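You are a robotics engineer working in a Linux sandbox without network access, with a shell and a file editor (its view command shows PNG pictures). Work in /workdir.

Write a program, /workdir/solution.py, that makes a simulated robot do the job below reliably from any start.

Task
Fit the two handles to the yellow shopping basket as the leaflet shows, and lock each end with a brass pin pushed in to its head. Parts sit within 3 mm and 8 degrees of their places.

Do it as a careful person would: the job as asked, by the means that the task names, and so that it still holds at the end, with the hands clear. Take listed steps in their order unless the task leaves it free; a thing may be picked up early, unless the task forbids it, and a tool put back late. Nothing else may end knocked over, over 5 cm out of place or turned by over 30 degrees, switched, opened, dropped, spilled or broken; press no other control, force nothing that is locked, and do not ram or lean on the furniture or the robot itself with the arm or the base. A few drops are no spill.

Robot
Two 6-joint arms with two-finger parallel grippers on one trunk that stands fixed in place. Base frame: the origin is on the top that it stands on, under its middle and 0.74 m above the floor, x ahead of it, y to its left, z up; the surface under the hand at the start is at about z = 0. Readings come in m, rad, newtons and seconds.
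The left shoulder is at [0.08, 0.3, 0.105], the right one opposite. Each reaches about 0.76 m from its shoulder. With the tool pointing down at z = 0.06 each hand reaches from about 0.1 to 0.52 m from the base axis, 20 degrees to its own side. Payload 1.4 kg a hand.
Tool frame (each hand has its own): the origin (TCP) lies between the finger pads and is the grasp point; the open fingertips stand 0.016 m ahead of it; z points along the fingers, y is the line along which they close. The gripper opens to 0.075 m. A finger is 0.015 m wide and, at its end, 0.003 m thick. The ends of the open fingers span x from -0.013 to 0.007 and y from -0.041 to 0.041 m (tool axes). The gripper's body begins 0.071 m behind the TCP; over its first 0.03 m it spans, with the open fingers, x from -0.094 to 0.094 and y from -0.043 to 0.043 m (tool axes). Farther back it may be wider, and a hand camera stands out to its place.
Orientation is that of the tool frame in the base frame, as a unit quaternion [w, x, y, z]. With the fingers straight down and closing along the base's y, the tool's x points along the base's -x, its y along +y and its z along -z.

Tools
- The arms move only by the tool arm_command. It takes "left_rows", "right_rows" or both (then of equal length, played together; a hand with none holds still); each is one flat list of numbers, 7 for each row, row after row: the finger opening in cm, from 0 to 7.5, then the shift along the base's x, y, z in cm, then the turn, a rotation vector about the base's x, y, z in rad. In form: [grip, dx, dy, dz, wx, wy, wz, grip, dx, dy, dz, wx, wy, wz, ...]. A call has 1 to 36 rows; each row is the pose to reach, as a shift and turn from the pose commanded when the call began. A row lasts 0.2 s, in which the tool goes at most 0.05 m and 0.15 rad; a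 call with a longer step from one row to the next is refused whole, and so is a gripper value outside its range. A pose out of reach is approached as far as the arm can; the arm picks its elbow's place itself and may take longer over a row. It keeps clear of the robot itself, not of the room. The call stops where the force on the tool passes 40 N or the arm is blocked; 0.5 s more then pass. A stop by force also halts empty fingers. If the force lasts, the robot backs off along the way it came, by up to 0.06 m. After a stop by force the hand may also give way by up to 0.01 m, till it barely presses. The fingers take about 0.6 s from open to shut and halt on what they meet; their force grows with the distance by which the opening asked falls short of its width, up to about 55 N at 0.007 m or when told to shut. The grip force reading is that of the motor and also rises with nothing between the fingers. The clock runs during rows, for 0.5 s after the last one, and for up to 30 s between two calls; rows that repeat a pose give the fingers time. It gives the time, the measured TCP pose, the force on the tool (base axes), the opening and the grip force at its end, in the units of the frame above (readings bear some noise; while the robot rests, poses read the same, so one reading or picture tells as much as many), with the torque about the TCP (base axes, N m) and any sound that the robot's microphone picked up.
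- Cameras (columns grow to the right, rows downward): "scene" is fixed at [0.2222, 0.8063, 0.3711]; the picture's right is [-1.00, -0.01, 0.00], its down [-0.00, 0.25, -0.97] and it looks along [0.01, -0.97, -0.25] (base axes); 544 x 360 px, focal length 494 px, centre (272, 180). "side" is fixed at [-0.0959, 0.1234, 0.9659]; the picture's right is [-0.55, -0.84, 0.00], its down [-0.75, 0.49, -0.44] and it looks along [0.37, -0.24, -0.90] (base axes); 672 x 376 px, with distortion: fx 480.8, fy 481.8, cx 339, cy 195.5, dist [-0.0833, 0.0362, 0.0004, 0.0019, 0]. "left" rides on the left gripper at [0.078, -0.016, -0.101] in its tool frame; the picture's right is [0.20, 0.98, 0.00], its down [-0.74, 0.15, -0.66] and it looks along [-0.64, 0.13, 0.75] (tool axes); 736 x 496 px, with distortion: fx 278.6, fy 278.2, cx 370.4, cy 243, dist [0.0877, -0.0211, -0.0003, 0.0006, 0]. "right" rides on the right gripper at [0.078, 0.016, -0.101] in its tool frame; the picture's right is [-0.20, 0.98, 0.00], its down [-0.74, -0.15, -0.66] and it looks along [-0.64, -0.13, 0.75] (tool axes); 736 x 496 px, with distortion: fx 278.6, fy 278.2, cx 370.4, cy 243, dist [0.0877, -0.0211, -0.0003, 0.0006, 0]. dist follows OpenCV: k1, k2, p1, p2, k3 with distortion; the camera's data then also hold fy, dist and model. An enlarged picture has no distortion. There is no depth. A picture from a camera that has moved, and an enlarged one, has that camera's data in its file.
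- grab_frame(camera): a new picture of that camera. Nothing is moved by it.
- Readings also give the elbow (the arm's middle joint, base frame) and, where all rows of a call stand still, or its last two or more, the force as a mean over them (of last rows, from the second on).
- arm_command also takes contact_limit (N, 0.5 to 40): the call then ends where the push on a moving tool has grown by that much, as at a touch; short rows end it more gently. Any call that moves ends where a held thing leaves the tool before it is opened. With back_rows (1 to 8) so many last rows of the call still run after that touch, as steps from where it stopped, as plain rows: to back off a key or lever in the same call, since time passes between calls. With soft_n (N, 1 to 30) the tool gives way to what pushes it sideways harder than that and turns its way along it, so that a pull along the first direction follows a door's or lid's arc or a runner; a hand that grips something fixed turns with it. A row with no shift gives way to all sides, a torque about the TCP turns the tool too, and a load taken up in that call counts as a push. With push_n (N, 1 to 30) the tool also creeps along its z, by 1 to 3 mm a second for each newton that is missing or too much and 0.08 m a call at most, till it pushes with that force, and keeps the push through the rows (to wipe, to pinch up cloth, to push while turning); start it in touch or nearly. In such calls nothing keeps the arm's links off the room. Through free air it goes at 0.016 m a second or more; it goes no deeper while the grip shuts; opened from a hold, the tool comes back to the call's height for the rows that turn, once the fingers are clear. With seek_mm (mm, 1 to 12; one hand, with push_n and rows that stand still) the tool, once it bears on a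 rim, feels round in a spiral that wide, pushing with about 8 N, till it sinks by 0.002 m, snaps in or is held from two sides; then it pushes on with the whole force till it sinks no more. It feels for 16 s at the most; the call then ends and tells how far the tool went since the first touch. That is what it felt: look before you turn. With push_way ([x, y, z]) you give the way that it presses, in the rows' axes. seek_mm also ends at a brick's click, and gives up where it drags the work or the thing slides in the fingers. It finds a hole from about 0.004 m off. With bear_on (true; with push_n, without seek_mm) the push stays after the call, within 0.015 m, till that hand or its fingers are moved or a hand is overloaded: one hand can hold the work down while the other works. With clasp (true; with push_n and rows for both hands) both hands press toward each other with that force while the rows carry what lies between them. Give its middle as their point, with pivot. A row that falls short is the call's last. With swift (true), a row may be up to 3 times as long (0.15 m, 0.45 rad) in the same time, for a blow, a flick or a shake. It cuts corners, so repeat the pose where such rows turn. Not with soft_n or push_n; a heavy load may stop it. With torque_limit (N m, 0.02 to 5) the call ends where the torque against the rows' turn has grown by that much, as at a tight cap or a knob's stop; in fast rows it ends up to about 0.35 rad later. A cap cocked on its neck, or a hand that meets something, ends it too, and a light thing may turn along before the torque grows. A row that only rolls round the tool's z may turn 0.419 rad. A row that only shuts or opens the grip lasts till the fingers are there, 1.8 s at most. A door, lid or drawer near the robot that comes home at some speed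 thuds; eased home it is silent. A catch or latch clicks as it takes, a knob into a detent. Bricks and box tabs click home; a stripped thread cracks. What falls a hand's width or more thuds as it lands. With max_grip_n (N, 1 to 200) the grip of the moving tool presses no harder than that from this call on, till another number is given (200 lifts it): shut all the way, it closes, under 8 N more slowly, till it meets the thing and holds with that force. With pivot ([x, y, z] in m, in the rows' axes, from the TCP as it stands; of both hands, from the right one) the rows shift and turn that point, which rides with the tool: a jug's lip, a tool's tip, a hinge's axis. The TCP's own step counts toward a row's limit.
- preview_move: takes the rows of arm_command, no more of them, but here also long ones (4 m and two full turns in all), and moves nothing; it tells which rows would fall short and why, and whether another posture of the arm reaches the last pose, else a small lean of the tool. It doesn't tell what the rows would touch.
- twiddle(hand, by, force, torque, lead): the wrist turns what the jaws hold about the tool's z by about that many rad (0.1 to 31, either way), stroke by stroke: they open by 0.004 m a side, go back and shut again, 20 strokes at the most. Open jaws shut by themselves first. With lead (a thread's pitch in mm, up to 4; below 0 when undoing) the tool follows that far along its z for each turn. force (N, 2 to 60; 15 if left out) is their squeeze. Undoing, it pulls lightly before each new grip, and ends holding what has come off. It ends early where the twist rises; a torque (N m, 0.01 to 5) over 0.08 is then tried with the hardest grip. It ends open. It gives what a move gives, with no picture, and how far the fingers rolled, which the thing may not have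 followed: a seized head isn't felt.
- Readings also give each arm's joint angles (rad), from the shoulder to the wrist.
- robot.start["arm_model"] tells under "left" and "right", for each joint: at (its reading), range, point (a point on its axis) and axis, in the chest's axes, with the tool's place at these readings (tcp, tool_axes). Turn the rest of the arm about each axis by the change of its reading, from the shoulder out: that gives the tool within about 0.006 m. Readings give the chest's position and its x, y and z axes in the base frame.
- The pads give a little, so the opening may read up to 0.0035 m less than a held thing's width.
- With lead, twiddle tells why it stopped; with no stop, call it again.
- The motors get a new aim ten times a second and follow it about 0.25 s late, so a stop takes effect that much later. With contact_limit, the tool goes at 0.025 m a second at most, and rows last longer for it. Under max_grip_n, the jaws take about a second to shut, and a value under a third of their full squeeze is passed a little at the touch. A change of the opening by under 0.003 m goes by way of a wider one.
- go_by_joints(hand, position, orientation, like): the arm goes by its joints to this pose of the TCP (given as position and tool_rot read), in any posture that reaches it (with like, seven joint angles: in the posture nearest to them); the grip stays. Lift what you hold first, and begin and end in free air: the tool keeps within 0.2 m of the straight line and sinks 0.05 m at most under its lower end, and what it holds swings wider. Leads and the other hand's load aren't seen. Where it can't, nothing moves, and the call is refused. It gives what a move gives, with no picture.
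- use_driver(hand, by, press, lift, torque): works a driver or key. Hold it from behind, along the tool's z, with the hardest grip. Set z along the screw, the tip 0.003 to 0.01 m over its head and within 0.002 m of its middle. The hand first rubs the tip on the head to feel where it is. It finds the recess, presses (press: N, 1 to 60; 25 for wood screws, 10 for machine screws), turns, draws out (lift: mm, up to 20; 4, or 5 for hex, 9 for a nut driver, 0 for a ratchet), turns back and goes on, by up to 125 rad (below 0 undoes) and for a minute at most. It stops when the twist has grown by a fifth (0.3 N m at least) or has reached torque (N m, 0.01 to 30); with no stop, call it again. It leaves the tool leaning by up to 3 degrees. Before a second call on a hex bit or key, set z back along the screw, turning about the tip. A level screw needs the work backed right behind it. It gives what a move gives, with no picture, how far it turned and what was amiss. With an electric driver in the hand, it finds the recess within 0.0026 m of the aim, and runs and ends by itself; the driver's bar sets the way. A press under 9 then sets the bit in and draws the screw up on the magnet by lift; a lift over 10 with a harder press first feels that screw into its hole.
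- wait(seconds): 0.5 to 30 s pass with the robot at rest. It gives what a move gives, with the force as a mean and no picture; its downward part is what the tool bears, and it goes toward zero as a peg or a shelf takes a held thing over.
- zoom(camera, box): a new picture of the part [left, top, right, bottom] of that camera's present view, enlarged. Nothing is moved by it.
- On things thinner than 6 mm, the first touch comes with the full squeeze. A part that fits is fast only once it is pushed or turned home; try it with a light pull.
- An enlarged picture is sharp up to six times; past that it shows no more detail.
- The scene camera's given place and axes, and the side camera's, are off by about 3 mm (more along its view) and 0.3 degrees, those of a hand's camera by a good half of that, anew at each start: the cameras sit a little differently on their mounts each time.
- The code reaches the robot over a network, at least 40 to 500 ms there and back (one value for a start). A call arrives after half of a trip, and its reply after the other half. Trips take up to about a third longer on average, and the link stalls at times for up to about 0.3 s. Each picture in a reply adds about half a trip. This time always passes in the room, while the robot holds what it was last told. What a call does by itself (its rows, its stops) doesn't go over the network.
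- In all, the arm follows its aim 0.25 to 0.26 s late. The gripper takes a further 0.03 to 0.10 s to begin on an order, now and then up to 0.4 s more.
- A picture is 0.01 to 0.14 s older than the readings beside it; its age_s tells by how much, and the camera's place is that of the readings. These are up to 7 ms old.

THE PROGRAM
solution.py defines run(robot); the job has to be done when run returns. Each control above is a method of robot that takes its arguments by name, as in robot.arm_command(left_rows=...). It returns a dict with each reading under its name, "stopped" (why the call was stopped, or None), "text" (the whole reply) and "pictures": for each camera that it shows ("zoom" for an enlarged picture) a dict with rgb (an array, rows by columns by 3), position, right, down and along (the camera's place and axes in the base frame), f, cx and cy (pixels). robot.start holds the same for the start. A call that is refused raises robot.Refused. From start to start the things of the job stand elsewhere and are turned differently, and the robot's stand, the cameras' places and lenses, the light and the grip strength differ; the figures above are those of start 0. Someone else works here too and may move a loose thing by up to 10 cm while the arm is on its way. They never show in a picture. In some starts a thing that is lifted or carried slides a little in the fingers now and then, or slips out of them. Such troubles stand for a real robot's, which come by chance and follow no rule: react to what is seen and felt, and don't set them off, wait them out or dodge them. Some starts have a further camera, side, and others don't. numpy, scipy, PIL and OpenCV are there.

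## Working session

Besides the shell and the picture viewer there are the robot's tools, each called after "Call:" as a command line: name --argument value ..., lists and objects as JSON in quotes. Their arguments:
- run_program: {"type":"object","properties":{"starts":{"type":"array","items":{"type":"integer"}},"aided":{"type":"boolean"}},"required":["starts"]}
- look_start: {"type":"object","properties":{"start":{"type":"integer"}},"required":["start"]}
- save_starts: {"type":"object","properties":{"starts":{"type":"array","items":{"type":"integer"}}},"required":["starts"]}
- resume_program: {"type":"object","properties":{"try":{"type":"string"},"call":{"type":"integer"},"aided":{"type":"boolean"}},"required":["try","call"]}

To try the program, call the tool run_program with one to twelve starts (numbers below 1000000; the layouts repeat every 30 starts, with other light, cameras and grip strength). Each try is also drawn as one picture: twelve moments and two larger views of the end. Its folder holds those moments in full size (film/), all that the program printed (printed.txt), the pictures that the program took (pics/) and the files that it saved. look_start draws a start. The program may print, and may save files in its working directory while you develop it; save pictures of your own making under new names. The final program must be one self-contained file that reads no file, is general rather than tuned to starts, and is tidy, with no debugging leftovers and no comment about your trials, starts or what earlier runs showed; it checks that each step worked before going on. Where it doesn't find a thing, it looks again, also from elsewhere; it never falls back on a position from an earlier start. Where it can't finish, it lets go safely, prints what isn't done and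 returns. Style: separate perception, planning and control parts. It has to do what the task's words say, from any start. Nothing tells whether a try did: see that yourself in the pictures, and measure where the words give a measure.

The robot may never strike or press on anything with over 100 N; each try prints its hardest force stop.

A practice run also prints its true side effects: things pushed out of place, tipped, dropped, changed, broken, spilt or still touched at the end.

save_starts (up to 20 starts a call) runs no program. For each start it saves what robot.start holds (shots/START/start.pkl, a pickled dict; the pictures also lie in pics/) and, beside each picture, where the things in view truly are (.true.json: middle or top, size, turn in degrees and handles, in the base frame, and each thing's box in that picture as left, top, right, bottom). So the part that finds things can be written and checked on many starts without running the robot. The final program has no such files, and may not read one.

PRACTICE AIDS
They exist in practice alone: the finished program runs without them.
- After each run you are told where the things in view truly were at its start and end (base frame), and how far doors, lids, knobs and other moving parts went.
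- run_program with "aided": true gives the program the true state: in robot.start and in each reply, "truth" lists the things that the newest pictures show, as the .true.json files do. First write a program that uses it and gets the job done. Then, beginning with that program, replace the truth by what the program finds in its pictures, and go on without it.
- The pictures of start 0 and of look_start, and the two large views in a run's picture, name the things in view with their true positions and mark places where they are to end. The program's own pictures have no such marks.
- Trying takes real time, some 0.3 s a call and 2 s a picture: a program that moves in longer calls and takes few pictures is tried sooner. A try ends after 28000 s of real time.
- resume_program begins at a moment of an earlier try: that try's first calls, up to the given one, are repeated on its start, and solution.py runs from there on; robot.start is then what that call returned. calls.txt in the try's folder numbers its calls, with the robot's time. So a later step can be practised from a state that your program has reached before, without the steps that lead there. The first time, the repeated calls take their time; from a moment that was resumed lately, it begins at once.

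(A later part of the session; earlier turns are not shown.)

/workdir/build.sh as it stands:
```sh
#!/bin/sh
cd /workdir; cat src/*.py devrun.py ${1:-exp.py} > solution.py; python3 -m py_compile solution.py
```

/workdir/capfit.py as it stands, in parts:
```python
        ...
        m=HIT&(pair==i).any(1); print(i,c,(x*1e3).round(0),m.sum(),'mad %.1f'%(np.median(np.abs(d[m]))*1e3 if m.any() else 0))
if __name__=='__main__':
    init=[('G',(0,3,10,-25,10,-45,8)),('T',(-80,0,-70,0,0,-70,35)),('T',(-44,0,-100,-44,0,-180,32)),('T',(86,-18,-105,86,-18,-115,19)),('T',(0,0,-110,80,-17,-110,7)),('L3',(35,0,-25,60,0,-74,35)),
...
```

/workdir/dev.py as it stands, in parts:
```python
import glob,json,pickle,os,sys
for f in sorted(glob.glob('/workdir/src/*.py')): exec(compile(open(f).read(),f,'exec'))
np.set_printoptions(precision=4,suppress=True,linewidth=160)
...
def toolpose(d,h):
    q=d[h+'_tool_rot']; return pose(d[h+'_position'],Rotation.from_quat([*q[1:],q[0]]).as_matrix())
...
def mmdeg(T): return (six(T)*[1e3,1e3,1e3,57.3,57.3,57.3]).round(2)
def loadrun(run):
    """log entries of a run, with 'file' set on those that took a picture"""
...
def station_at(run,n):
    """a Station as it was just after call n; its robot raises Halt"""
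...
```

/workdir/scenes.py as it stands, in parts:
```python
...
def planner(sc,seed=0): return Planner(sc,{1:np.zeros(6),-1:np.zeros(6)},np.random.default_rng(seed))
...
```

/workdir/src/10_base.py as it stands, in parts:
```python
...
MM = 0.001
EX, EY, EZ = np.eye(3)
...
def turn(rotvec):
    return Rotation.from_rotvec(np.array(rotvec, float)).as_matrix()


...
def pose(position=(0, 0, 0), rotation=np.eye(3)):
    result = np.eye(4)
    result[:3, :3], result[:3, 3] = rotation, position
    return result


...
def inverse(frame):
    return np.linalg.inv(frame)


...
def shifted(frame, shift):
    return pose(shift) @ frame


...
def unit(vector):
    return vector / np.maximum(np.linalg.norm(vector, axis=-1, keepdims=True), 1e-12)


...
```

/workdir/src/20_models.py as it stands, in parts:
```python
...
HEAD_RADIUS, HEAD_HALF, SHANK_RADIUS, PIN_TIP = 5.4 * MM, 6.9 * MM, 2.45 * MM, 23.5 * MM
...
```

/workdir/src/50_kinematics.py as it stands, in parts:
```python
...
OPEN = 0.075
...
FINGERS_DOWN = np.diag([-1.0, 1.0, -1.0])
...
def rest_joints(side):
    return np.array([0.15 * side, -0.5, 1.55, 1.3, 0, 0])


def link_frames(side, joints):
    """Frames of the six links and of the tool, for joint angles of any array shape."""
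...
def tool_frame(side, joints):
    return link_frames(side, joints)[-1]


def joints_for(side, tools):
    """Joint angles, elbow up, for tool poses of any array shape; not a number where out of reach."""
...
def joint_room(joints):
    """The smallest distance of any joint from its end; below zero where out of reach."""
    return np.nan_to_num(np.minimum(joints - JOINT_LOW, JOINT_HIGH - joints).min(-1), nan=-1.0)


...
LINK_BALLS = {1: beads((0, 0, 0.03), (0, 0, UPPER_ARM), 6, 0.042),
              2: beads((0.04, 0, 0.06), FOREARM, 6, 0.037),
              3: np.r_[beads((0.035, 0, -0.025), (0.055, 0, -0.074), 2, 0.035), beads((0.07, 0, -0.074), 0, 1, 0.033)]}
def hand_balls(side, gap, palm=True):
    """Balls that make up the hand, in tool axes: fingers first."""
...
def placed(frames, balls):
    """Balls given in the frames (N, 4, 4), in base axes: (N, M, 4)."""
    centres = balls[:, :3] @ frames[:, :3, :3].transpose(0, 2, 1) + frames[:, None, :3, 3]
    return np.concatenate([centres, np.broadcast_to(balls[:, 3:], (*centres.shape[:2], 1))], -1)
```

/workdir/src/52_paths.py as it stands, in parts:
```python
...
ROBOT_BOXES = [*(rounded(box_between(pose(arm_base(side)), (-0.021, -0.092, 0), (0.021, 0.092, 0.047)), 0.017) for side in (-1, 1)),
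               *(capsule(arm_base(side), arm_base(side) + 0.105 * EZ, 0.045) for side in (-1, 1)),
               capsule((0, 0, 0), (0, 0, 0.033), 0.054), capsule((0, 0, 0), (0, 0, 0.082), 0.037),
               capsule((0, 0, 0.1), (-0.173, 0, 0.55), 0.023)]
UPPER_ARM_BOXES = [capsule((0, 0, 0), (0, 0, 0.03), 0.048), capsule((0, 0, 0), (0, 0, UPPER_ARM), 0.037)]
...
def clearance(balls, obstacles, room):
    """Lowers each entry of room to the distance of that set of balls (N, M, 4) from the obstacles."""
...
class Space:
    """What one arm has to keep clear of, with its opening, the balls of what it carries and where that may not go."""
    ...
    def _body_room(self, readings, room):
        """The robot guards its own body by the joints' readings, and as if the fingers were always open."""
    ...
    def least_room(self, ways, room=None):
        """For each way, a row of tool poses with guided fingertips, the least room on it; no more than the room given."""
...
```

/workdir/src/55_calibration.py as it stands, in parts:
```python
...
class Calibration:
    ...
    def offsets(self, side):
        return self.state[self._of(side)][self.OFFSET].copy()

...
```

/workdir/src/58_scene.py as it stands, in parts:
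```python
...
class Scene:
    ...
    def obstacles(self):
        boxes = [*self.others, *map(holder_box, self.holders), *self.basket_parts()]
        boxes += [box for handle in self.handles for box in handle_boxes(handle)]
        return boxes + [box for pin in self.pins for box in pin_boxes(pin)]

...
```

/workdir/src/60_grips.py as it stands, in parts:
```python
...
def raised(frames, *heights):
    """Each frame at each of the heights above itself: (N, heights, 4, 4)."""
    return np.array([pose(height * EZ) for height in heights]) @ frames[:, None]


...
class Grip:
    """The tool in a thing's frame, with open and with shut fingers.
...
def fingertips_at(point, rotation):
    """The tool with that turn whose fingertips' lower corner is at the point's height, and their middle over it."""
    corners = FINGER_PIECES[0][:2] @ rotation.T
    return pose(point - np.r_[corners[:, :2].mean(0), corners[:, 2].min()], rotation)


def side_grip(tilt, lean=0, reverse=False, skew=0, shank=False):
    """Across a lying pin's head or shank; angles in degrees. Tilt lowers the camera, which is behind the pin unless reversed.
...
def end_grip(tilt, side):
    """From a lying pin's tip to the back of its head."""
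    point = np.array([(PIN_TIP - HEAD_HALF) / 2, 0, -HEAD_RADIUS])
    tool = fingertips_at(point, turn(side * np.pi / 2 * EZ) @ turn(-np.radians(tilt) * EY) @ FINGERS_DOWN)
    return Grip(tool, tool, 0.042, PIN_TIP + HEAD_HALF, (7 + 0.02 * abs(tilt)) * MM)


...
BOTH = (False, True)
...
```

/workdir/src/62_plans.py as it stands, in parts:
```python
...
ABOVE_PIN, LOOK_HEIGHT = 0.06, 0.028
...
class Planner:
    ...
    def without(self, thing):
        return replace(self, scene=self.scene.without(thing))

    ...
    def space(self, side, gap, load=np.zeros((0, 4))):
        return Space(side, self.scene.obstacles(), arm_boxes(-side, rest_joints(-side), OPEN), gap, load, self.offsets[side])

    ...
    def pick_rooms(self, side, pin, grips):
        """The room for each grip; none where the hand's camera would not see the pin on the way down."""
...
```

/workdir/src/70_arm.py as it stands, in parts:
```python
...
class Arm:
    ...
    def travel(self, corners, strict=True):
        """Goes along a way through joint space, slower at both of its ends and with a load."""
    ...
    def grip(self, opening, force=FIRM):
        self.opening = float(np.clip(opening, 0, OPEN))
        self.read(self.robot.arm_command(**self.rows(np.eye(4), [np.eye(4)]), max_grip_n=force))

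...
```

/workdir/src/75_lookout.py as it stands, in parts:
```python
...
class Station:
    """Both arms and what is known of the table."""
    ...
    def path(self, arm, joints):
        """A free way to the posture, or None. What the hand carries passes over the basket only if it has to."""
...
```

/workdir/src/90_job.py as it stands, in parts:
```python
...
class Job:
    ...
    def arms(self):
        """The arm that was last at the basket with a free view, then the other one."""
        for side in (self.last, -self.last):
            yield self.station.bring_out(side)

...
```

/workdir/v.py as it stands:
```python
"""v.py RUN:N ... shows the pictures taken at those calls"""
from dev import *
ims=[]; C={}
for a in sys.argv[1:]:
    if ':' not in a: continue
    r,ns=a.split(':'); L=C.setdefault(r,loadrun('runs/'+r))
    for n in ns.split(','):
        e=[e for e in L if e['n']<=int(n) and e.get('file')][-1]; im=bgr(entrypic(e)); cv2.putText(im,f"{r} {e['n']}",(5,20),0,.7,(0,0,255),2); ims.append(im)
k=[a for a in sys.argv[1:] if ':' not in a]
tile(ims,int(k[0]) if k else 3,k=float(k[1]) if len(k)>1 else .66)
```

```bash
cd /workdir; cat > tmp/rich.py <<'E'
import sys; sys.path.insert(0,'/workdir')
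from scenes import *
import dev
def end_grip2(tilt, side, lean, skew):
    point = np.array([(PIN_TIP - HEAD_HALF) / 2, 0, -HEAD_RADIUS])
    lean=np.radians(lean); opening=.042
    tips = ((opening / 2 + 3 * MM) * abs(np.sin(lean))) * EZ
    tool = pose(point,turn(side * np.pi / 2 * EZ)@turn(lean*EX))@fingertips_at(tips,  turn(-np.radians(tilt) * EY) @ FINGERS_DOWN)
    return Grip(tool, tool, opening, PIN_TIP + HEAD_HALF, 0)
def show(P,pin):
    print('pin',mmdeg(pin)[[0,1,5]])
    P=replace(P,worst_grip=9)
    for side in(1,-1):
        A=list(itertools.product(range(-45,61,15),range(-30,31,10),BOTH,range(-45,46,15),BOTH)); G=[side_grip(*a) for a in A]
        r=P.pick_rooms(side,pin,G); i=np.argsort(-r)[:8]; print(side,'side',[(A[k],round(r[k]*1e3)) for k in i if r[k]>0])
        A=list(itertools.product(range(-45,61,8),(-1,1),(-15,0,15),(0,))); G=[end_grip2(*a) for a in A]
        r=P.pick_rooms(side,pin,G); i=np.argsort(-r)[:8]; print(side,'end',[(A[k],round(r[k]*1e3)) for k in i if r[k]>0])
if __name__=='__main__':
    S=station_at('runs/'+sys.argv[1],int(sys.argv[2])); P=S.planner(); print({k:(v*57.3).round(1) for k,v in P.offsets.items()})
    print('basket',mmdeg(P.scene.basket),[mmdeg(h)[[0,1,5]] for h in P.scene.holders],[(mmdeg(b.frame)[[0,1,5]],(b.half*2e3).round()) for b in P.scene.others[3:]])
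    for pin in P.scene.pins: show(P,pin)
E
python tmp/rich.py 029_start48 393; python tmp/rich.py 029_start51 615;  python v.py 029_start48:396,397 2 0.9
```

```text
{1.0: array([-0.7,  0.2,  0.8,  2.3,  0.5, -2.4]), -1.0: array([-0.9,  1.1,  1. ,  3.9,  0.5,  1.4])}
basket [268.59  -0.13   0.     0.     0.     3.41] [array([213.74, 182.08,   2.09]), array([ 197.79, -219.96,  -17.48])] [(array([144.08, 338.38,  89.68]), array([60., 52., 56.])), (array([143.69, 409.99,  26.24]), array([50., 59., 44.])), (array([203.26, 544.05,  89.68]), array([144., 104., 296.])), (array([210.03, 328.01,  89.68]), array([40., 48., 52.])), (array([208.32, 380.02,  89.68]), array([40., 28., 46.])), (array([212.62, 431.99,  89.68]), array([40., 28., 33.])), (array([267.16, 350.68,  44.68]), array([29., 37., 27.])), (array([268.55, 419.67,  89.68]), array([32., 28., 36.])), (array([323.43, 573.36,  89.68]), array([132.,  88., 296.])), (array([372.92, 483.08,  89.68]), array([32., 28., 24.])), (array([529.07, 510.19,  -0.33]), array([156., 256., 296.]))]
pin [ 93.39 211.77  66.5 ]
1 side [((-15, -20, True, 45, False), 8), ((0, -30, True, 45, False), 4), ((0, -20, True, 45, False), 1), ((-30, -20, True, 45, False), 1)]
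1 end [((-5, -1, 15, 0), 9), ((-13, -1, 0, 0), 6), ((-5, -1, 0, 0), 5)]
-1 side []
-1 end []
{1.0: array([-2.2, -0.2,  0.2, -3.5, -0.9,  3.6]), -1.0: array([-2.6, -0.3,  1.4,  2.1, -0.8,  0.6])}
basket [ 216.32    9.16    0.     -0.     -0.   -157.97] [array([271.79, 210.66,   3.33]), array([ 296.6 , -220.77,   -4.7 ])] [(array([ 48.71, -57.44,  78.24]), array([58., 36., 24.])), (array([ 36.56, 480.9 ,  90.77]), array([24., 28., 24.])), (array([ 60.69, 471.22,  90.77]), array([20., 20., 24.])), (array([112.01, 371.89,  90.77]), array([36., 16., 64.])), (array([220.51, 335.32,  45.76]), array([52., 52., 64.])), (array([215.66, 399.26,  90.77]), array([56., 48., 52.])), (array([280.96, 542.31,  87.4 ]), array([169., 103., 296.])), (array([280.8 , 314.12,  90.77]), array([36., 40., 51.])), (array([266.83, 461.95,  90.77]), array([20., 16., 24.])), (array([282.11, 366.14,  90.77]), array([36., 28., 47.])), (array([281.42, 418.14,  90.77]), array([36., 28., 42.])), (array([ 330.61, -577.3 ,   90.77]), array([ 20.,  36., 296.])), (array([342.55, 332.94,  90.77]), array([24., 28., 24.])), (array([343.57, 406.96,  90.77]), array([28., 24., 25.])), (array([397.47, 565.69,  90.77]), array([152.,  88., 121.])), (array([448.79, 466.36,  90.77]), array([24., 28., 24.])), (array([560.25, 507.84,   0.76]), array([ 76., 272., 296.]))]
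pin [188.06 306.74 127.35]
1 side [((-15, 10, True, -30, False), 6), ((-15, 10, True, -45, False), 5), ((0, 10, True, -45, False), 4), ((-15, -10, True, 0, False), 3), ((0, 20, True, -45, False), 2), ((-15, 20, True, -30, False), 2), ((-15, 20, True, -45, False), 2), ((-15, 20, True, -45, True), 2)]
1 end [((27, -1, 15, 0), 1)]
-1 side [((30, -30, False, 30, False), 4), ((45, 30, False, -45, False), 2), ((45, 10, False, -45, False), 1)]
-1 end []
```

View /workdir/tmp/a.png

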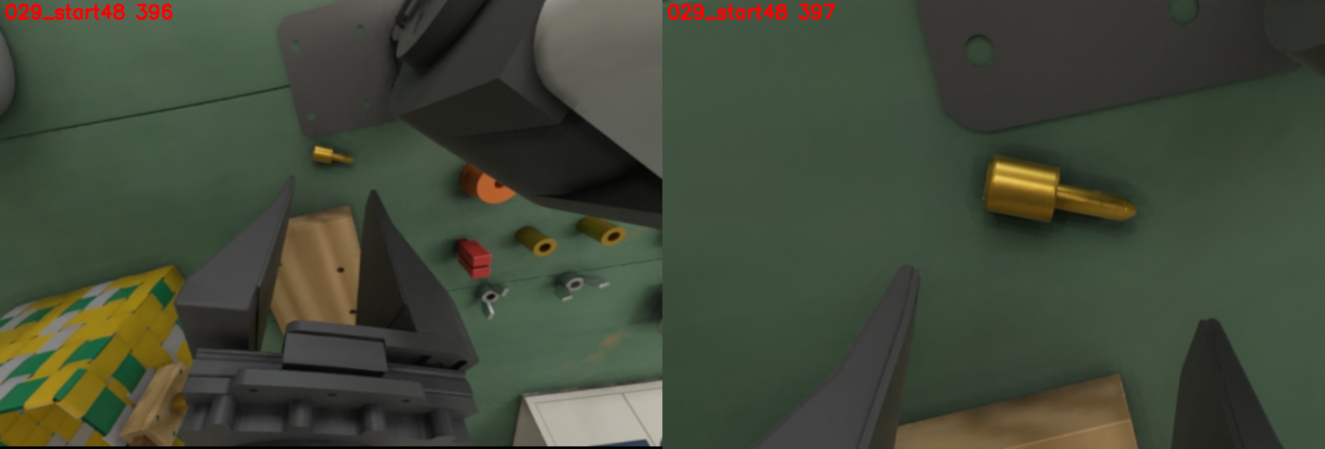

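```bash
cd /workdir; cat > tmp/rich2.py <<'E'
import sys; sys.path.insert(0,'/workdir')
from scenes import *
def swept(grip, aside):
    return replace(grip, open=grip.open @ pose(aside * EY), opening=round(grip.opening + 2 * abs(aside), 4), penalty=grip.penalty + 5 * MM + 0.2 * abs(aside))
def show(P,pin):
    print('pin',mmdeg(pin)[[0,1,5]])
    P=replace(P,worst_grip=9)
    for side in(1,-1):
        A=list(itertools.product(range(-30,46,15),BOTH,(-30,0,30),(-23,-12,12,23))); G=[swept(side_grip(t,0,r,s),a*MM) for t,r,s,a in A]
        r=P.pick_rooms(side,pin,G); i=np.argsort(-r)[:8]; print(side,'side',[(A[k],round(r[k]*1e3)) for k in i if r[k]>0])
        A=list(itertools.product(range(-30,46,8),(-1,1),(-16,0,16))); G=[swept(end_grip(t,s),a*MM) for t,s,a in A]
        r=P.pick_rooms(side,pin,G); i=np.argsort(-r)[:8]; print(side,'end',[(A[k],round(r[k]*1e3)) for k in i if r[k]>0])
if __name__=='__main__':
    S=station_at('runs/'+sys.argv[1],int(sys.argv[2])); P=S.planner()
    for pin in P.scene.pins: show(P,pin)
E
python tmp/rich2.py 029_start48 393; python tmp/rich2.py 029_start51 615; python tmp/rich2.py 029_start48 221
```

```text
pin [ 93.39 211.77  66.5 ]
1 side [((-30, True, 30, -23), 2)]
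1 end [((-6, -1, -16), 8), ((-6, -1, 0), 7), ((-14, -1, 0), 5), ((-14, -1, -16), 4), ((-6, -1, 16), 3), ((-14, -1, 16), 2), ((-22, -1, 16), 0)]
-1 side []
-1 end []
pin [188.06 306.74 127.35]
1 side [((15, True, -30, 23), 2), ((-15, True, -30, 23), 2), ((-15, True, -30, 12), 1), ((0, True, -30, 23), 1), ((0, False, -30, -23), 0)]
1 end [((18, -1, -16), 3)]
-1 side []
-1 end []
pin [  75.57  -10.21 -147.41]
1 side [((15, True, -30, -23), 5), ((15, True, -30, -12), 4)]
1 end [((2, 1, 0), 1), ((10, 1, 0), 0)]
-1 side [((15, True, -30, 23), 5), ((15, True, 0, -12), 1)]
-1 end []
pin [  60.31  162.62 -155.33]
1 side [((0, False, 30, 23), 14), ((30, False, -30, 23), 9), ((15, False, 30, 23), 7), ((0, True, -30, -23), 7), ((15, False, -30, 23), 6), ((15, True, -30, -23), 5), ((30, True, -30, -23), 5), ((0, False, 30, 12), 4)]
1 end [((-6, 1, 16), 18), ((2, 1, 0), 13), ((10, 1, 0), 12), ((2, 1, 16), 12), ((-14, 1, 16), 9), ((10, 1, 16), 6), ((10, 1, -16), 6), ((18, 1, 16), 6)]
-1 side [((45, True, 30, 12), 4), ((30, True, 30, 23), 4), ((30, True, 30, 12), 2)]
-1 end []
pin [ 93.24 211.99  66.62]
1 side [((-30, True, 30, -23), 2)]
1 end [((-6, -1, -16), 8), ((-6, -1, 0), 7), ((-14, -1, 0), 5), ((-6, -1, 16), 3), ((-14, -1, 16), 2), ((-14, -1, -16), 0), ((-22, -1, 16), 0)]
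-1 side []
-1 end []
```

```bash
cd /workdir; cat > tmp/rich3.py <<'E'
import sys; sys.path.insert(0,'/workdir')
from scenes import *
from tmp.rich import end_grip2
from tmp.rich2 import swept
S=station_at('runs/029_start48',393); P=S.planner(); pin=P.scene.pins[0]; sc=P.scene.without(pin)
A=[('e',)+a for a in itertools.product(range(-45,61,8),(-1,1),(-30,-20,-10,0,10,20,30),(-16,0,16))]; G=[swept(end_grip2(t,s,l,0),a*MM) for _,t,s,l,a in A]
A2=[('s',)+a for a in itertools.product(range(-45,61,15),range(-30,31,10),BOTH,range(-45,46,15),(-23,0,23))]; G+=[swept(side_grip(t,l,r,s),a*MM) for _,t,l,r,s,a in A2]; A+=A2
ways=raised(pin@np.array([g.open for g in G]),0,LOOK_HEIGHT,ABOVE_PIN)
for side in(1,-1):
    J=joints_for(side,ways)-P.offsets[side]; jr=0.14*joint_room(J).min(1)+2*MM; ok=np.flatnonzero(jr>3*MM)
    sp=Space(side,[],[],OPEN); body=np.min([sp._body_room(J[ok,k],np.full(len(ok),.04)) for k in range(3)],0)
    i=ok[np.argsort(-np.minimum(body,jr[ok]))[:10]]; bd=dict(zip(ok,body))
    for k in i:
        r1=Space(side,sc.obstacles(),[],G[k].opening,offsets=P.offsets[side]).least_room(ways[k:k+1])[0]; r2=P.without(pin).space(side,G[k].opening).least_room(ways[k:k+1])[0]
        print(side,A[k],'joint %.0f body %.0f scene %.0f all %.0f'%(jr[k]*1e3,bd[k]*1e3,r1*1e3,r2*1e3),J[k,0].round(2))
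E
python tmp/rich3.py
```

```text
1 ('e', -29, -1, 0, 0) joint 27 body 17 scene -11 all -11 [-0.7   0.08  2.41  1.08 -0.15  0.3 ]
1 ('e', -21, -1, 0, 0) joint 32 body 17 scene -1 all -1 [-0.73 -0.08  2.47  1.04 -0.13  0.35]
1 ('e', -37, -1, 0, 0) joint 22 body 17 scene -11 all -11 [-0.67  0.24  2.34  1.13 -0.17  0.26]
1 ('e', -45, -1, 0, 0) joint 16 body 16 scene -19 all -19 [-0.65  0.4   2.27  1.19 -0.19  0.22]
1 ('e', -37, -1, 10, 0) joint 16 body 15 scene -11 all -11 [-0.77  0.27  2.3   1.18 -0.1   0.44]
1 ('e', -29, -1, 10, 0) joint 21 body 15 scene -12 all -12 [-0.81  0.12  2.36  1.13 -0.06  0.48]
1 ('e', -21, -1, 10, 0) joint 25 body 14 scene -12 all -12 [-0.87 -0.02  2.42  1.09 -0.03  0.54]
1 ('e', -13, -1, 10, 0) joint 29 body 14 scene -8 all -8 [-0.94 -0.17  2.48  1.06  0.02  0.6 ]
1 ('e', -45, -1, -10, 0) joint 15 body 13 scene -23 all -23 [-0.58  0.38  2.28  1.19 -0.26  0.05]
1 ('e', -13, -1, 0, 0) joint 36 body 13 scene 6 all 6 [-0.77 -0.25  2.54  1.01 -0.09  0.41]
-1 ('s', 60, 30, False, 15, 23) joint 83 body 4 scene 3 all 3 [ 1.42  0.41  2.14 -0.62  0.26 -0.48]
-1 ('e', 59, 1, -10, 16) joint 77 body 2 scene -25 all -25 [1.26 0.71 1.45 0.56 1.   1.38]
-1 ('s', 60, 30, False, 30, 23) joint 95 body 2 scene -5 all -5 [ 1.34  0.46  2.03 -0.48  0.56 -0.3 ]
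-1 ('e', -45, -1, 10, -16) joint 61 body 2 scene -28 all -28 [ 1.21  0.81  1.41  0.61  0.77 -1.64]
-1 ('e', -45, -1, 0, -16) joint 61 body 1 scene -19 all -19 [ 1.2   0.93  1.18  0.9   0.78 -1.64]
-1 ('s', 45, 30, False, 0, 23) joint 78 body 1 scene 1 all 1 [ 1.46  0.42  1.93 -0.22  0.14 -0.6 ]
-1 ('e', 59, 1, 0, 16) joint 66 body 1 scene -23 all -23 [1.26 0.85 1.18 0.86 1.01 1.38]
-1 ('s', 45, 30, False, 15, 23) joint 88 body 1 scene 1 all 1 [ 1.39  0.46  1.85 -0.12  0.39 -0.38]
-1 ('e', -45, -1, 20, -16) joint 61 body 1 scene -37 all -37 [ 1.21  0.72  1.62  0.32  0.77 -1.64]
-1 ('e', 59, 1, -20, 16) joint 80 body 0 scene -27 all -27 [1.27 0.6  1.68 0.26 0.98 1.38]
```

```bash
cd /workdir; python - <<'E'
from dev import *
for r,n in(('029_start48',398),('029_start51',625),('026_start11',553),('026_start19',538)):
    L=loadrun('runs/'+r); print(joints_for(1,toolpose(L[n-1]['read'],'left')).round(4).tolist(),',')
print(L[n-1]['text'][:600])
E
cat > exp_p2.py <<'E'
LIMIT=500
import re
def go(robot):
    S=Station(robot); arm=S.arms[1.0]
    for a in S.arms.values(): a.travel([a.joints, a.joints - (0, 0.25, 0, 0, 0, 0), rest_joints(a.side)], strict=False)
    def probe(B,d):
        line=np.array([shifted(B,s*d) for s in np.arange(0.05,-0.05,-0.004)]); JL=joints_for(1.0,line)
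        way=list(tool_frame(1.0,np.linspace(arm.angles,JL[0],9)[1:-1]))
        t=robot.r.preview_move(**arm.rows(arm.reading,way+list(line)))['text']
        m=re.search(r'row ([\d, ]+)\(row (\d+): (.*?); short by ([\d.]+) m and ([\d.]+)',t)
        if not m: return 'free'
        rows=[int(x)-len(way)-1 for x in m[1].replace(' ','').split(',') if x]
        return '%s..%s %s %s'%(50-4*rows[0],50-4*rows[-1],m[3][-8:],m[4])
    for gap in(0.075,0.042,0.01):
        arm.grip(gap)
        for j in JJ:
            B=tool_frame(1.0,np.array(j)); print(gap,[probe(B,d) for d in(unit(np.array([1,0,0.])),unit(np.array([1,0,1.])),unit(np.array([.2,0,1.])))])
JJ=[[-0.7467,-0.3068,2.407,1.2345,-0.1077,0.3782],[-0.4211,-0.1896,2.4834,1.0767,0.2985,-0.519]]
E
./build.sh exp_p2.py
```

```text
[-0.7467, -0.3068, 2.407, 1.2345, -0.1077, 0.3782] ,
[-0.4211, -0.1896, 2.4834, 1.0767, 0.2985, -0.519] ,
[-1.3128, -0.4714, 2.5496, 1.0052, -0.0092, 1.1749] ,
[-1.8624, -0.7089, 2.6981, 0.7793, 0.3145, 0.785] ,
time: 822.5
left_position: [0.0362, 0.1448, 0.0243]
left_tool_rot: [0.194, 0.473, 0.848, -0.14]
left_contact_force: [0.1, 0.0, 0.7]
left_ft_torque: [-0.01, -0.04, 0.01]
left_finger_gap: 0.0222
left_grip_force: 0.0
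left_joint angles: [1.862, -0.71, 0.0, 2.698, 0.778, 1.885, 0.784]
left_elbow: [0.1044, 0.4455, 0.3052]
left hand out of reach, approached as far as the arm can: row 1 (row 1: the arm would meet the robot's body; short by 0.003 m and 0.0 rad)
right_position: [0.2662, -0.3375, 0.3023]
right_tool_rot: [0.359, 0.072, 0.929, -0.049]
right_contact_force: [-1.0, 0.5, -0.7]
right_ft_torque:
```

Call:
run_program --starts '[48,51]' --aided true

```text
start 48: the program ran to its end; ended at 15 s after 23 calls; force stops 0; side effects: none; picture: runs/030_start48/film.png
truly, at the start (base frame, m): shopping basket middle [0.285, 0.009, 0.055], turned -93.0 degrees; basket handle middle [0.228, 0.159, 0.065], turned -87.0 degrees; brass pin middle [0.067, 0.159, 0.006], turned 116.0 degrees; brass pin middle [0.11, 0.22, 0.006], turned -23.0 degrees; basket handle middle [0.226, -0.194, 0.065], turned -107.0 degrees; brass pin middle [0.085, -0.015, 0.006], turned 124.0 degrees; brass pin middle [0.346, -0.229, 0.006], turned -157.0 degrees; wing nut middle [0.275, 0.345, 0.01], turned -20.0 degrees; wing nut middle [0.275, 0.42, 0.01], turned -70.0 degrees; strap guide middle [0.215, 0.32, 0.017], turned -90.0 degrees; brass spacer middle [0.215, 0.375, 0.011], turned -90.0 degrees; handle holder middle [0.219, -0.218, 0.012], turned -107.0 degrees; handle holder middle [0.227, 0.184, 0.012], turned -87.0 degrees; brass spacer middle [0.215, 0.425, 0.011], turned -90.0 degrees; roller middle [0.15, 0.335, 0.011], turned -90.0 degrees; roller middle [0.15, 0.405, 0.011], turned -90.0 degrees
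truly, at the end (base frame, m): shopping basket middle [0.285, 0.009, 0.055], turned -93.0 degrees; basket handle middle [0.228, 0.159, 0.065], turned -87.0 degrees; brass pin middle [0.067, 0.159, 0.006], turned 116.0 degrees; brass pin middle [0.11, 0.22, 0.006], turned -23.0 degrees; basket handle middle [0.226, -0.194, 0.065], turned -107.0 degrees; brass pin middle [0.085, -0.015, 0.006], turned 124.0 degrees; brass pin middle [0.346, -0.229, 0.006], turned -157.0 degrees; strap guide middle [0.215, 0.32, 0.017], turned -90.0 degrees; wing nut middle [0.275, 0.345, 0.01], turned -20.0 degrees; brass spacer middle [0.215, 0.375, 0.011], turned -90.0 degrees; wing nut middle [0.275, 0.42, 0.01], turned -70.0 degrees; brass spacer middle [0.215, 0.425, 0.011], turned -90.0 degrees; handle holder middle [0.219, -0.218, 0.012], turned -107.0 degrees; roller middle [0.15, 0.335, 0.011], turned -90.0 degrees; roller middle [0.15, 0.405, 0.011], turned -90.0 degrees; handle holder middle [0.227, 0.184, 0.012], turned -87.0 degrees
0.075 ["-14..-46 t's body 0.005", "-18..-46 t's body 0.005", 'free']
0.075 ["-18..-46 t's body 0.005", "-26..-46 t's body 0.006", "-46..-46 t's body 0.005"]
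0.042 ["-6..-46 t's body 0.005", "-6..-46 t's body 0.005", "-10..-46 t's body 0.006"]
0.042 ["-22..-46 t's body 0.003", "-26..-46 t's body 0.006", 'free']
0.01 ["-2..-46 t's body 0.005", "-2..-46 t's body 0.006", "6..-46 t's body 0.005"]
0.01 ["-26..-46 t's body 0.006", "-26..-46 t's body 0.005", 'free']
real 19 s cpu 2 calls 5 sim 13.2

start 51: the program ran to its end; ended at 12 s after 23 calls; force stops 0; side effects: none; picture: runs/030_start51/film.png
truly, at the start (base frame, m): shopping basket middle [0.217, 0.015, 0.055], turned 110.0 degrees; basket handle middle [0.267, 0.2, 0.065], turned -85.0 degrees; brass pin middle [0.142, 0.227, 0.006], turned 50.0 degrees; brass pin middle [0.46, 0.202, 0.006], turned -175.0 degrees; basket handle middle [0.304, -0.181, 0.065], turned -93.0 degrees; brass pin middle [0.186, -0.204, 0.006], turned 20.0 degrees; brass pin middle [0.332, -0.262, 0.005], turned 86.0 degrees; wing nut middle [0.325, 0.345, 0.01], turned -20.0 degrees; strap guide middle [0.265, 0.32, 0.017], turned -90.0 degrees; handle holder middle [0.303, -0.206, 0.012], turned -93.0 degrees; wing nut middle [0.325, 0.42, 0.01], turned -70.0 degrees; handle holder middle [0.264, 0.225, 0.012], turned -85.0 degrees; brass spacer middle [0.265, 0.375, 0.011], turned -90.0 degrees; brass spacer middle [0.265, 0.425, 0.011], turned -90.0 degrees; roller middle [0.2, 0.335, 0.011], turned -90.0 degrees; leaflet middle [0.553, -0.114, 0.133], turned -102.0 degrees
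truly, at the end (base frame, m): shopping basket middle [0.217, 0.015, 0.055], turned 110.0 degrees; basket handle middle [0.267, 0.2, 0.065], turned -85.0 degrees; brass pin middle [0.142, 0.227, 0.006], turned 50.0 degrees; brass pin middle [0.46, 0.202, 0.006], turned -175.0 degrees; basket handle middle [0.304, -0.181, 0.065], turned -93.0 degrees; brass pin middle [0.186, -0.204, 0.006], turned 20.0 degrees; brass pin middle [0.332, -0.262, 0.005], turned 86.0 degrees; strap guide middle [0.265, 0.32, 0.017], turned -90.0 degrees; brass spacer middle [0.265, 0.375, 0.011], turned -90.0 degrees; handle holder middle [0.303, -0.206, 0.012], turned -93.0 degrees; wing nut middle [0.325, 0.345, 0.01], turned -20.0 degrees; roller middle [0.2, 0.335, 0.011], turned -90.0 degrees; brass spacer middle [0.265, 0.425, 0.011], turned -90.0 degrees; roller middle [0.2, 0.405, 0.011], turned -90.0 degrees; handle holder middle [0.264, 0.225, 0.012], turned -85.0 degrees; wing nut middle [0.325, 0.42, 0.01], turned -70.0 degrees
0.075 ["-10..-46 t's body 0.003", "-14..-46 t's body 0.004", 'free']
0.075 ["-18..-46 t's body 0.004", "-22..-46 t's body 0.006", "-42..-46 t's body 0.005"]
0.042 ["-6..-46 t's body 0.007", "-2..-46 t's body 0.003", "-2..-46 t's body 0.005"]
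0.042 ["-22..-46 t's body 0.005", "-22..-46 t's body 0.004", "-46..-46 t's body 0.006"]
0.01 ["-2..-46 t's body 0.006", "2..-46 t's body 0.004", "10..-46 t's body 0.004"]
0.01 ["-22..-46 t's body 0.005", "-22..-46 t's body 0.004", "-46..-46 t's body 0.006"]
real 16 s cpu 2 calls 5 sim 10.9
```

```bash
cd /workdir; cat > exp_prev.py <<'E'
LIMIT=900
import re
def go(robot):
    S=Station(robot); rng=np.random.default_rng()
    for arm in S.arms.values(): arm.travel([arm.joints, arm.joints - (0, 0.25, 0, 0, 0, 0), rest_joints(arm.side)], strict=False)
    out=[]; t0=_time.time(); since=99
    def body(side,J,gap,most):
        frames = link_frames(side, J); hand = hand_balls(side, gap); room=np.full(len(J),most)
        balls = [placed(frames[-1], hand), placed(frames[2], LINK_BALLS[2]), placed(frames[3], LINK_BALLS[3])]
        room = clearance(np.concatenate(balls, 1), ROBOT_BOXES, room)
        return clearance(placed(inverse(frames[1]) @ frames[-1], hand), UPPER_ARM_BOXES, room)
    while _time.time()-t0<480:
        if since>25:
            side=1.0 if rng.random()<.7 else -1.0; arm=S.arms[side]; arm.grip(rng.choice([0.002,0.01,0.022,0.03,0.042,0.06])); gap=arm.gap; since=0
        N=60
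        P=rng.uniform((0.0,-0.12,0.0),(0.25,0.48,0.16),(N,3))*(1,side,1); P[:,2]=0.012+P[:,2]*(rng.random(N)<.5)
        R=[turn(np.r_[rng.normal(size=2)*.3,0])@turn(rng.uniform(-np.pi,np.pi)*EZ)@FINGERS_DOWN for _ in range(N)]
        T=np.array([pose(p,r) for p,r in zip(P,R)]); J=joints_for(side,T); ok=joint_room(J)>0.04; T,J=T[ok],J[ok]
        if not len(T): continue
        room=body(side,J,gap,0.06); ok=(room>-0.015)&(room<0.025)
        if not ok.any(): continue
        B=T[ok][0]
        D=unit(rng.normal(size=(12,3))); D[:,2]=np.abs(D[:,2])
        A=np.array([shifted(B,0.06*d) for d in D]); JA=joints_for(side,A); ok=joint_room(JA)>0.05
        if not ok.any(): continue
        ra=body(side,JA[ok],gap,0.1); i=ra.argmax()
        if ra[i]<0.035: continue
        d=D[ok][i]; line=np.array([shifted(B,s*d) for s in np.arange(0.06,-0.045,-0.004)]); JL=joints_for(side,line)
        n=np.argmax(np.r_[(joint_room(JL)<0.01)|(line[:,2,3]<0.004),True]); line,JL=line[:n],JL[:n]
        if n<10: continue
        way=list(tool_frame(side,np.linspace(arm.angles,JL[0],9)[1:-1])); since+=1
        try: r=robot.r.preview_move(**arm.rows(arm.reading,way+list(line)))
        except robot.Refused as e: out.append(dict(refused=str(e))); continue
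        out.append(dict(side=side,gap=gap,J=JL,text=r['text'],skip=len(way)))
    pickle.dump(out,open('probe.pkl','wb')); print(len(out))
E
./build.sh exp_prev.py
```

```text
(no output)
```

Call:
run_program --starts '[48,51,41,33,49,53]' --aided true

```text
start 48: the program ran to its end; ended at 295 s after 706 calls; force stops 0; side effects: none; picture: runs/031_start48/film.png
truly, at the start (base frame, m): shopping basket middle [0.285, 0.009, 0.055], turned -93.0 degrees; basket handle middle [0.228, 0.159, 0.065], turned -87.0 degrees; brass pin middle [0.067, 0.159, 0.006], turned 116.0 degrees; brass pin middle [0.11, 0.22, 0.006], turned -23.0 degrees; basket handle middle [0.226, -0.194, 0.065], turned -107.0 degrees; brass pin middle [0.085, -0.015, 0.006], turned 124.0 degrees; brass pin middle [0.346, -0.229, 0.006], turned -157.0 degrees; wing nut middle [0.275, 0.345, 0.01], turned -20.0 degrees; wing nut middle [0.275, 0.42, 0.01], turned -70.0 degrees; strap guide middle [0.215, 0.32, 0.017], turned -90.0 degrees; brass spacer middle [0.215, 0.375, 0.011], turned -90.0 degrees; handle holder middle [0.219, -0.218, 0.012], turned -107.0 degrees; handle holder middle [0.227, 0.184, 0.012], turned -87.0 degrees; brass spacer middle [0.215, 0.425, 0.011], turned -90.0 degrees; roller middle [0.15, 0.335, 0.011], turned -90.0 degrees; roller middle [0.15, 0.405, 0.011], turned -90.0 degrees
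truly, at the end (base frame, m): shopping basket middle [0.285, 0.009, 0.055], turned -93.0 degrees; basket handle middle [0.228, 0.159, 0.065], turned -87.0 degrees; brass pin middle [0.067, 0.159, 0.006], turned 116.0 degrees; brass pin middle [0.11, 0.22, 0.006], turned -23.0 degrees; basket handle middle [0.226, -0.194, 0.065], turned -107.0 degrees; brass pin middle [0.085, -0.015, 0.006], turned 124.0 degrees; brass pin middle [0.346, -0.229, 0.006], turned -157.0 degrees; strap guide middle [0.215, 0.32, 0.017], turned -90.0 degrees; wing nut middle [0.275, 0.345, 0.01], turned -20.0 degrees; brass spacer middle [0.215, 0.375, 0.011], turned -90.0 degrees; wing nut middle [0.275, 0.42, 0.01], turned -70.0 degrees; handle holder middle [0.219, -0.218, 0.012], turned -107.0 degrees; brass spacer middle [0.215, 0.425, 0.011], turned -90.0 degrees; roller middle [0.15, 0.335, 0.011], turned -90.0 degrees; roller middle [0.15, 0.405, 0.011], turned -90.0 degrees; handle holder middle [0.227, 0.184, 0.012], turned -87.0 degrees
677
real 485 s cpu 25 calls 29 sim 294.4

start 51: the program ran to its end; ended at 231 s after 814 calls; force stops 0; side effects: none; picture: runs/031_start51/film.png
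truly, at the start (base frame, m): shopping basket middle [0.217, 0.015, 0.055], turned 110.0 degrees; basket handle middle [0.267, 0.2, 0.065], turned -85.0 degrees; brass pin middle [0.142, 0.227, 0.006], turned 50.0 degrees; brass pin middle [0.46, 0.202, 0.006], turned -175.0 degrees; basket handle middle [0.304, -0.181, 0.065], turned -93.0 degrees; brass pin middle [0.186, -0.204, 0.006], turned 20.0 degrees; brass pin middle [0.332, -0.262, 0.005], turned 86.0 degrees; wing nut middle [0.325, 0.345, 0.01], turned -20.0 degrees; strap guide middle [0.265, 0.32, 0.017], turned -90.0 degrees; handle holder middle [0.303, -0.206, 0.012], turned -93.0 degrees; wing nut middle [0.325, 0.42, 0.01], turned -70.0 degrees; handle holder middle [0.264, 0.225, 0.012], turned -85.0 degrees; brass spacer middle [0.265, 0.375, 0.011], turned -90.0 degrees; brass spacer middle [0.265, 0.425, 0.011], turned -90.0 degrees; roller middle [0.2, 0.335, 0.011], turned -90.0 degrees; leaflet middle [0.553, -0.114, 0.133], turned -102.0 degrees
truly, at the end (base frame, m): shopping basket middle [0.217, 0.015, 0.055], turned 110.0 degrees; basket handle middle [0.267, 0.2, 0.065], turned -85.0 degrees; brass pin middle [0.142, 0.227, 0.006], turned 50.0 degrees; brass pin middle [0.46, 0.202, 0.006], turned -175.0 degrees; basket handle middle [0.304, -0.181, 0.065], turned -93.0 degrees; brass pin middle [0.186, -0.204, 0.006], turned 20.0 degrees; brass pin middle [0.332, -0.262, 0.005], turned 86.0 degrees; strap guide middle [0.265, 0.32, 0.017], turned -90.0 degrees; brass spacer middle [0.265, 0.375, 0.011], turned -90.0 degrees; handle holder middle [0.303, -0.206, 0.012], turned -93.0 degrees; wing nut middle [0.325, 0.345, 0.01], turned -20.0 degrees; roller middle [0.2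, 0.335, 0.011], turned -90.0 degrees; brass spacer middle [0.265, 0.425, 0.011], turned -90.0 degrees; roller middle [0.2, 0.405, 0.011], turned -90.0 degrees; handle holder middle [0.264, 0.225, 0.012], turned -85.0 degrees; wing nut middle [0.325, 0.42, 0.01], turned -70.0 degrees
781
real 485 s cpu 30 calls 33 sim 230.4

start 41: the program ran to its end; ended at 240 s after 809 calls; force stops 0; side effects: none; picture: runs/031_start41/film.png
truly, at the start (base frame, m): shopping basket middle [0.223, -0.03, 0.055], turned -116.0 degrees; basket handle middle [0.26, 0.135, 0.065], turned -90.0 degrees; brass pin middle [0.143, 0.204, 0.006], turned -120.0 degrees; brass pin middle [0.456, 0.138, 0.006], turned 45.0 degrees; basket handle middle [0.23, -0.204, 0.065], turned -84.0 degrees; brass pin middle [0.355, -0.215, 0.006], turned -119.0 degrees; brass pin middle [0.336, -0.342, 0.006], turned 121.0 degrees; wing nut middle [0.325, 0.295, 0.01], turned -20.0 degrees; wing nut middle [0.325, 0.37, 0.01], turned -70.0 degrees; strap guide middle [0.265, 0.27, 0.017], turned -90.0 degrees; brass spacer middle [0.265, 0.325, 0.011], turned -90.0 degrees; brass spacer middle [0.265, 0.375, 0.011], turned -90.0 degrees; handle holder middle [0.233, -0.229, 0.012], turned -84.0 degrees; handle holder middle [0.26, 0.16, 0.012], turned -90.0 degrees; leaflet middle [0.534, -0.12, 0.133], turned -95.0 degrees; roller middle [0.2, 0.285, 0.011], turned -90.0 degrees
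truly, at the end (base frame, m): shopping basket middle [0.223, -0.03, 0.055], turned -116.0 degrees; basket handle middle [0.26, 0.135, 0.065], turned -90.0 degrees; brass pin middle [0.143, 0.204, 0.006], turned -120.0 degrees; brass pin middle [0.456, 0.138, 0.006], turned 45.0 degrees; basket handle middle [0.23, -0.204, 0.065], turned -84.0 degrees; brass pin middle [0.355, -0.215, 0.006], turned -119.0 degrees; brass pin middle [0.336, -0.342, 0.006], turned 121.0 degrees; strap guide middle [0.265, 0.27, 0.017], turned -90.0 degrees; brass spacer middle [0.265, 0.325, 0.011], turned -90.0 degrees; brass spacer middle [0.265, 0.375, 0.011], turned -90.0 degrees; wing nut middle [0.325, 0.37, 0.01], turned -70.0 degrees; wing nut middle [0.325, 0.295, 0.01], turned -20.0 degrees; roller middle [0.2, 0.355, 0.011], turned -90.0 degrees; roller middle [0.2, 0.285, 0.011], turned -90.0 degrees; handle holder middle [0.233, -0.229, 0.012], turned -84.0 degrees; handle holder middle [0.26, 0.16, 0.012], turned -90.0 degrees
777
real 484 s cpu 30 calls 32 sim 234.0

start 33: the program ran to its end; ended at 244 s after 800 calls; force stops 0; side effects: none; picture: runs/031_start33/film.png
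truly, at the start (base frame, m): shopping basket middle [0.294, 0.01, 0.055], turned -91.0 degrees; basket handle middle [0.223, 0.222, 0.065], turned -93.0 degrees; brass pin middle [0.162, -0.002, 0.006], turned -169.0 degrees; basket handle middle [0.325, -0.198, 0.065], turned -103.0 degrees; brass pin middle [0.065, -0.164, 0.006], turned 54.0 degrees; brass pin middle [0.318, -0.125, 0.006], turned -160.0 degrees; wing nut middle [0.325, 0.345, 0.01], turned -20.0 degrees; handle holder middle [0.32, -0.223, 0.012], turned -103.0 degrees; strap guide middle [0.265, 0.32, 0.017], turned -90.0 degrees; wing nut middle [0.325, 0.42, 0.01], turned -70.0 degrees; brass spacer middle [0.265, 0.375, 0.011], turned -90.0 degrees; handle holder middle [0.225, 0.247, 0.012], turned -93.0 degrees; brass spacer middle [0.265, 0.425, 0.011], turned -90.0 degrees; roller middle [0.2, 0.335, 0.011], turned -90.0 degrees; roller middle [0.2, 0.405, 0.011], turned -90.0 degrees; leaflet middle [0.566, 0.03, 0.133], turned -104.0 degrees
truly, at the end (base frame, m): shopping basket middle [0.294, 0.01, 0.055], turned -91.0 degrees; basket handle middle [0.223, 0.222, 0.065], turned -93.0 degrees; brass pin middle [0.162, -0.002, 0.006], turned -169.0 degrees; basket handle middle [0.325, -0.198, 0.065], turned -103.0 degrees; brass pin middle [0.065, -0.164, 0.006], turned 54.0 degrees; brass pin middle [0.318, -0.125, 0.006], turned -160.0 degrees; strap guide middle [0.265, 0.32, 0.017], turned -90.0 degrees; brass spacer middle [0.265, 0.375, 0.011], turned -90.0 degrees; wing nut middle [0.325, 0.345, 0.01], turned -20.0 degrees; roller middle [0.2, 0.335, 0.011], turned -90.0 degrees; handle holder middle [0.225, 0.247, 0.012], turned -93.0 degrees; brass spacer middle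 [0.265, 0.425, 0.011], turned -90.0 degrees; roller middle [0.2, 0.405, 0.011], turned -90.0 degrees; wing nut middle [0.325, 0.42, 0.01], turned -70.0 degrees; handle holder middle [0.32, -0.223, 0.012], turned -103.0 degrees; straightener base middle [0.26, 0.622, 0.03], turned -90.0 degrees
768
real 485 s cpu 30 calls 32 sim 240.6

start 49: the program ran to its end; ended at 160 s after 901 calls; force stops 0; side effects: none; picture: runs/031_start49/film.png
truly, at the start (base frame, m): shopping basket middle [0.255, 0.007, 0.055], turned -61.0 degrees; basket handle middle [0.26, 0.185, 0.065], turned -90.0 degrees; brass pin middle [0.058, 0.139, 0.006], turned -148.0 degrees; brass pin middle [0.392, 0.19, 0.006], turned -14.0 degrees; basket handle middle [0.26, -0.165, 0.065], turned -90.0 degrees; brass pin middle [0.105, -0.156, 0.006], turned -42.0 degrees; brass pin middle [0.436, -0.233, 0.006], turned 85.0 degrees; wing nut middle [0.325, 0.345, 0.01], turned -20.0 degrees; strap guide middle [0.265, 0.32, 0.017], turned -90.0 degrees; wing nut middle [0.325, 0.42, 0.01], turned -70.0 degrees; brass spacer middle [0.265, 0.375, 0.011], turned -90.0 degrees; handle holder middle [0.26, 0.21, 0.012], turned -90.0 degrees; handle holder middle [0.26, -0.19, 0.012], turned -90.0 degrees; roller middle [0.2, 0.335, 0.011], turned -90.0 degrees; leaflet middle [0.564, 0.086, 0.133], turned -100.0 degrees; cover plate middle [0.376, 0.61, 0.017], turned -90.0 degrees
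truly, at the end (base frame, m): shopping basket middle [0.255, 0.007, 0.055], turned -61.0 degrees; basket handle middle [0.26, 0.185, 0.065], turned -90.0 degrees; brass pin middle [0.058, 0.139, 0.006], turned -148.0 degrees; brass pin middle [0.392, 0.19, 0.006], turned -14.0 degrees; basket handle middle [0.26, -0.165, 0.065], turned -90.0 degrees; brass pin middle [0.105, -0.156, 0.006], turned -42.0 degrees; brass pin middle [0.436, -0.233, 0.006], turned 85.0 degrees; strap guide middle [0.265, 0.32, 0.017], turned -90.0 degrees; brass spacer middle [0.265, 0.375, 0.011], turned -90.0 degrees; wing nut middle [0.325, 0.345, 0.01], turned -20.0 degrees; roller middle [0.2, 0.335, 0.011], turned -90.0 degrees; wing nut middle [0.325, 0.42, 0.01], turned -70.0 degrees; handle holder middle [0.26, 0.21, 0.012], turned -90.0 degrees; handle holder middle [0.26, -0.19, 0.012], turned -90.0 degrees; straightener base middle [0.26, 0.622, 0.03], turned -90.0 degrees; cover plate middle [0.376, 0.61, 0.017], turned -90.0 degrees
865
real 484 s cpu 33 calls 36 sim 159.3

start 53: the program ran to its end; ended at 206 s after 849 calls; force stops 0; side effects: none; picture: runs/031_start53/film.png
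truly, at the start (base frame, m): shopping basket middle [0.255, -0.07, 0.055], turned 2.0 degrees; basket handle middle [0.26, 0.135, 0.065], turned -90.0 degrees; brass pin middle [0.128, 0.073, 0.006], turned -115.0 degrees; brass pin middle [0.198, 0.214, 0.006], turned -91.0 degrees; basket handle middle [0.239, -0.228, 0.065], turned -91.0 degrees; brass pin middle [0.224, -0.317, 0.005], turned 135.0 degrees; brass pin middle [0.222, -0.363, 0.006], turned -10.0 degrees; wing nut middle [0.325, 0.295, 0.01], turned -20.0 degrees; wing nut middle [0.325, 0.37, 0.01], turned -70.0 degrees; strap guide middle [0.265, 0.27, 0.017], turned -90.0 degrees; brass spacer middle [0.265, 0.325, 0.011], turned -90.0 degrees; brass spacer middle [0.265, 0.375, 0.011], turned -90.0 degrees; handle holder middle [0.239, -0.253, 0.012], turned -91.0 degrees; handle holder middle [0.26, 0.16, 0.012], turned -90.0 degrees; roller middle [0.2, 0.285, 0.011], turned -90.0 degrees; roller middle [0.2, 0.355, 0.011], turned -90.0 degrees
truly, at the end (base frame, m): shopping basket middle [0.255, -0.07, 0.055], turned 2.0 degrees; basket handle middle [0.26, 0.135, 0.065], turned -90.0 degrees; brass pin middle [0.128, 0.073, 0.006], turned -115.0 degrees; brass pin middle [0.198, 0.214, 0.006], turned -91.0 degrees; basket handle middle [0.239, -0.228, 0.065], turned -91.0 degrees; brass pin middle [0.224, -0.317, 0.005], turned 135.0 degrees; brass pin middle [0.222, -0.363, 0.006], turned -10.0 degrees; strap guide middle [0.265, 0.27, 0.017], turned -90.0 degrees; brass spacer middle [0.265, 0.325, 0.011], turned -90.0 degrees; brass spacer middle [0.265, 0.375, 0.011], turned -90.0 degrees; wing nut middle [0.325, 0.295, 0.01], turned -20.0 degrees; roller middle [0.2, 0.355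, 0.011], turned -90.0 degrees; wing nut middle [0.325, 0.37, 0.01], turned -70.0 degrees; roller middle [0.2, 0.285, 0.011], turned -90.0 degrees; handle holder middle [0.239, -0.253, 0.012], turned -91.0 degrees; handle holder middle [0.26, 0.16, 0.012], turned -90.0 degrees
815
real 484 s cpu 30 calls 34 sim 203.8
```

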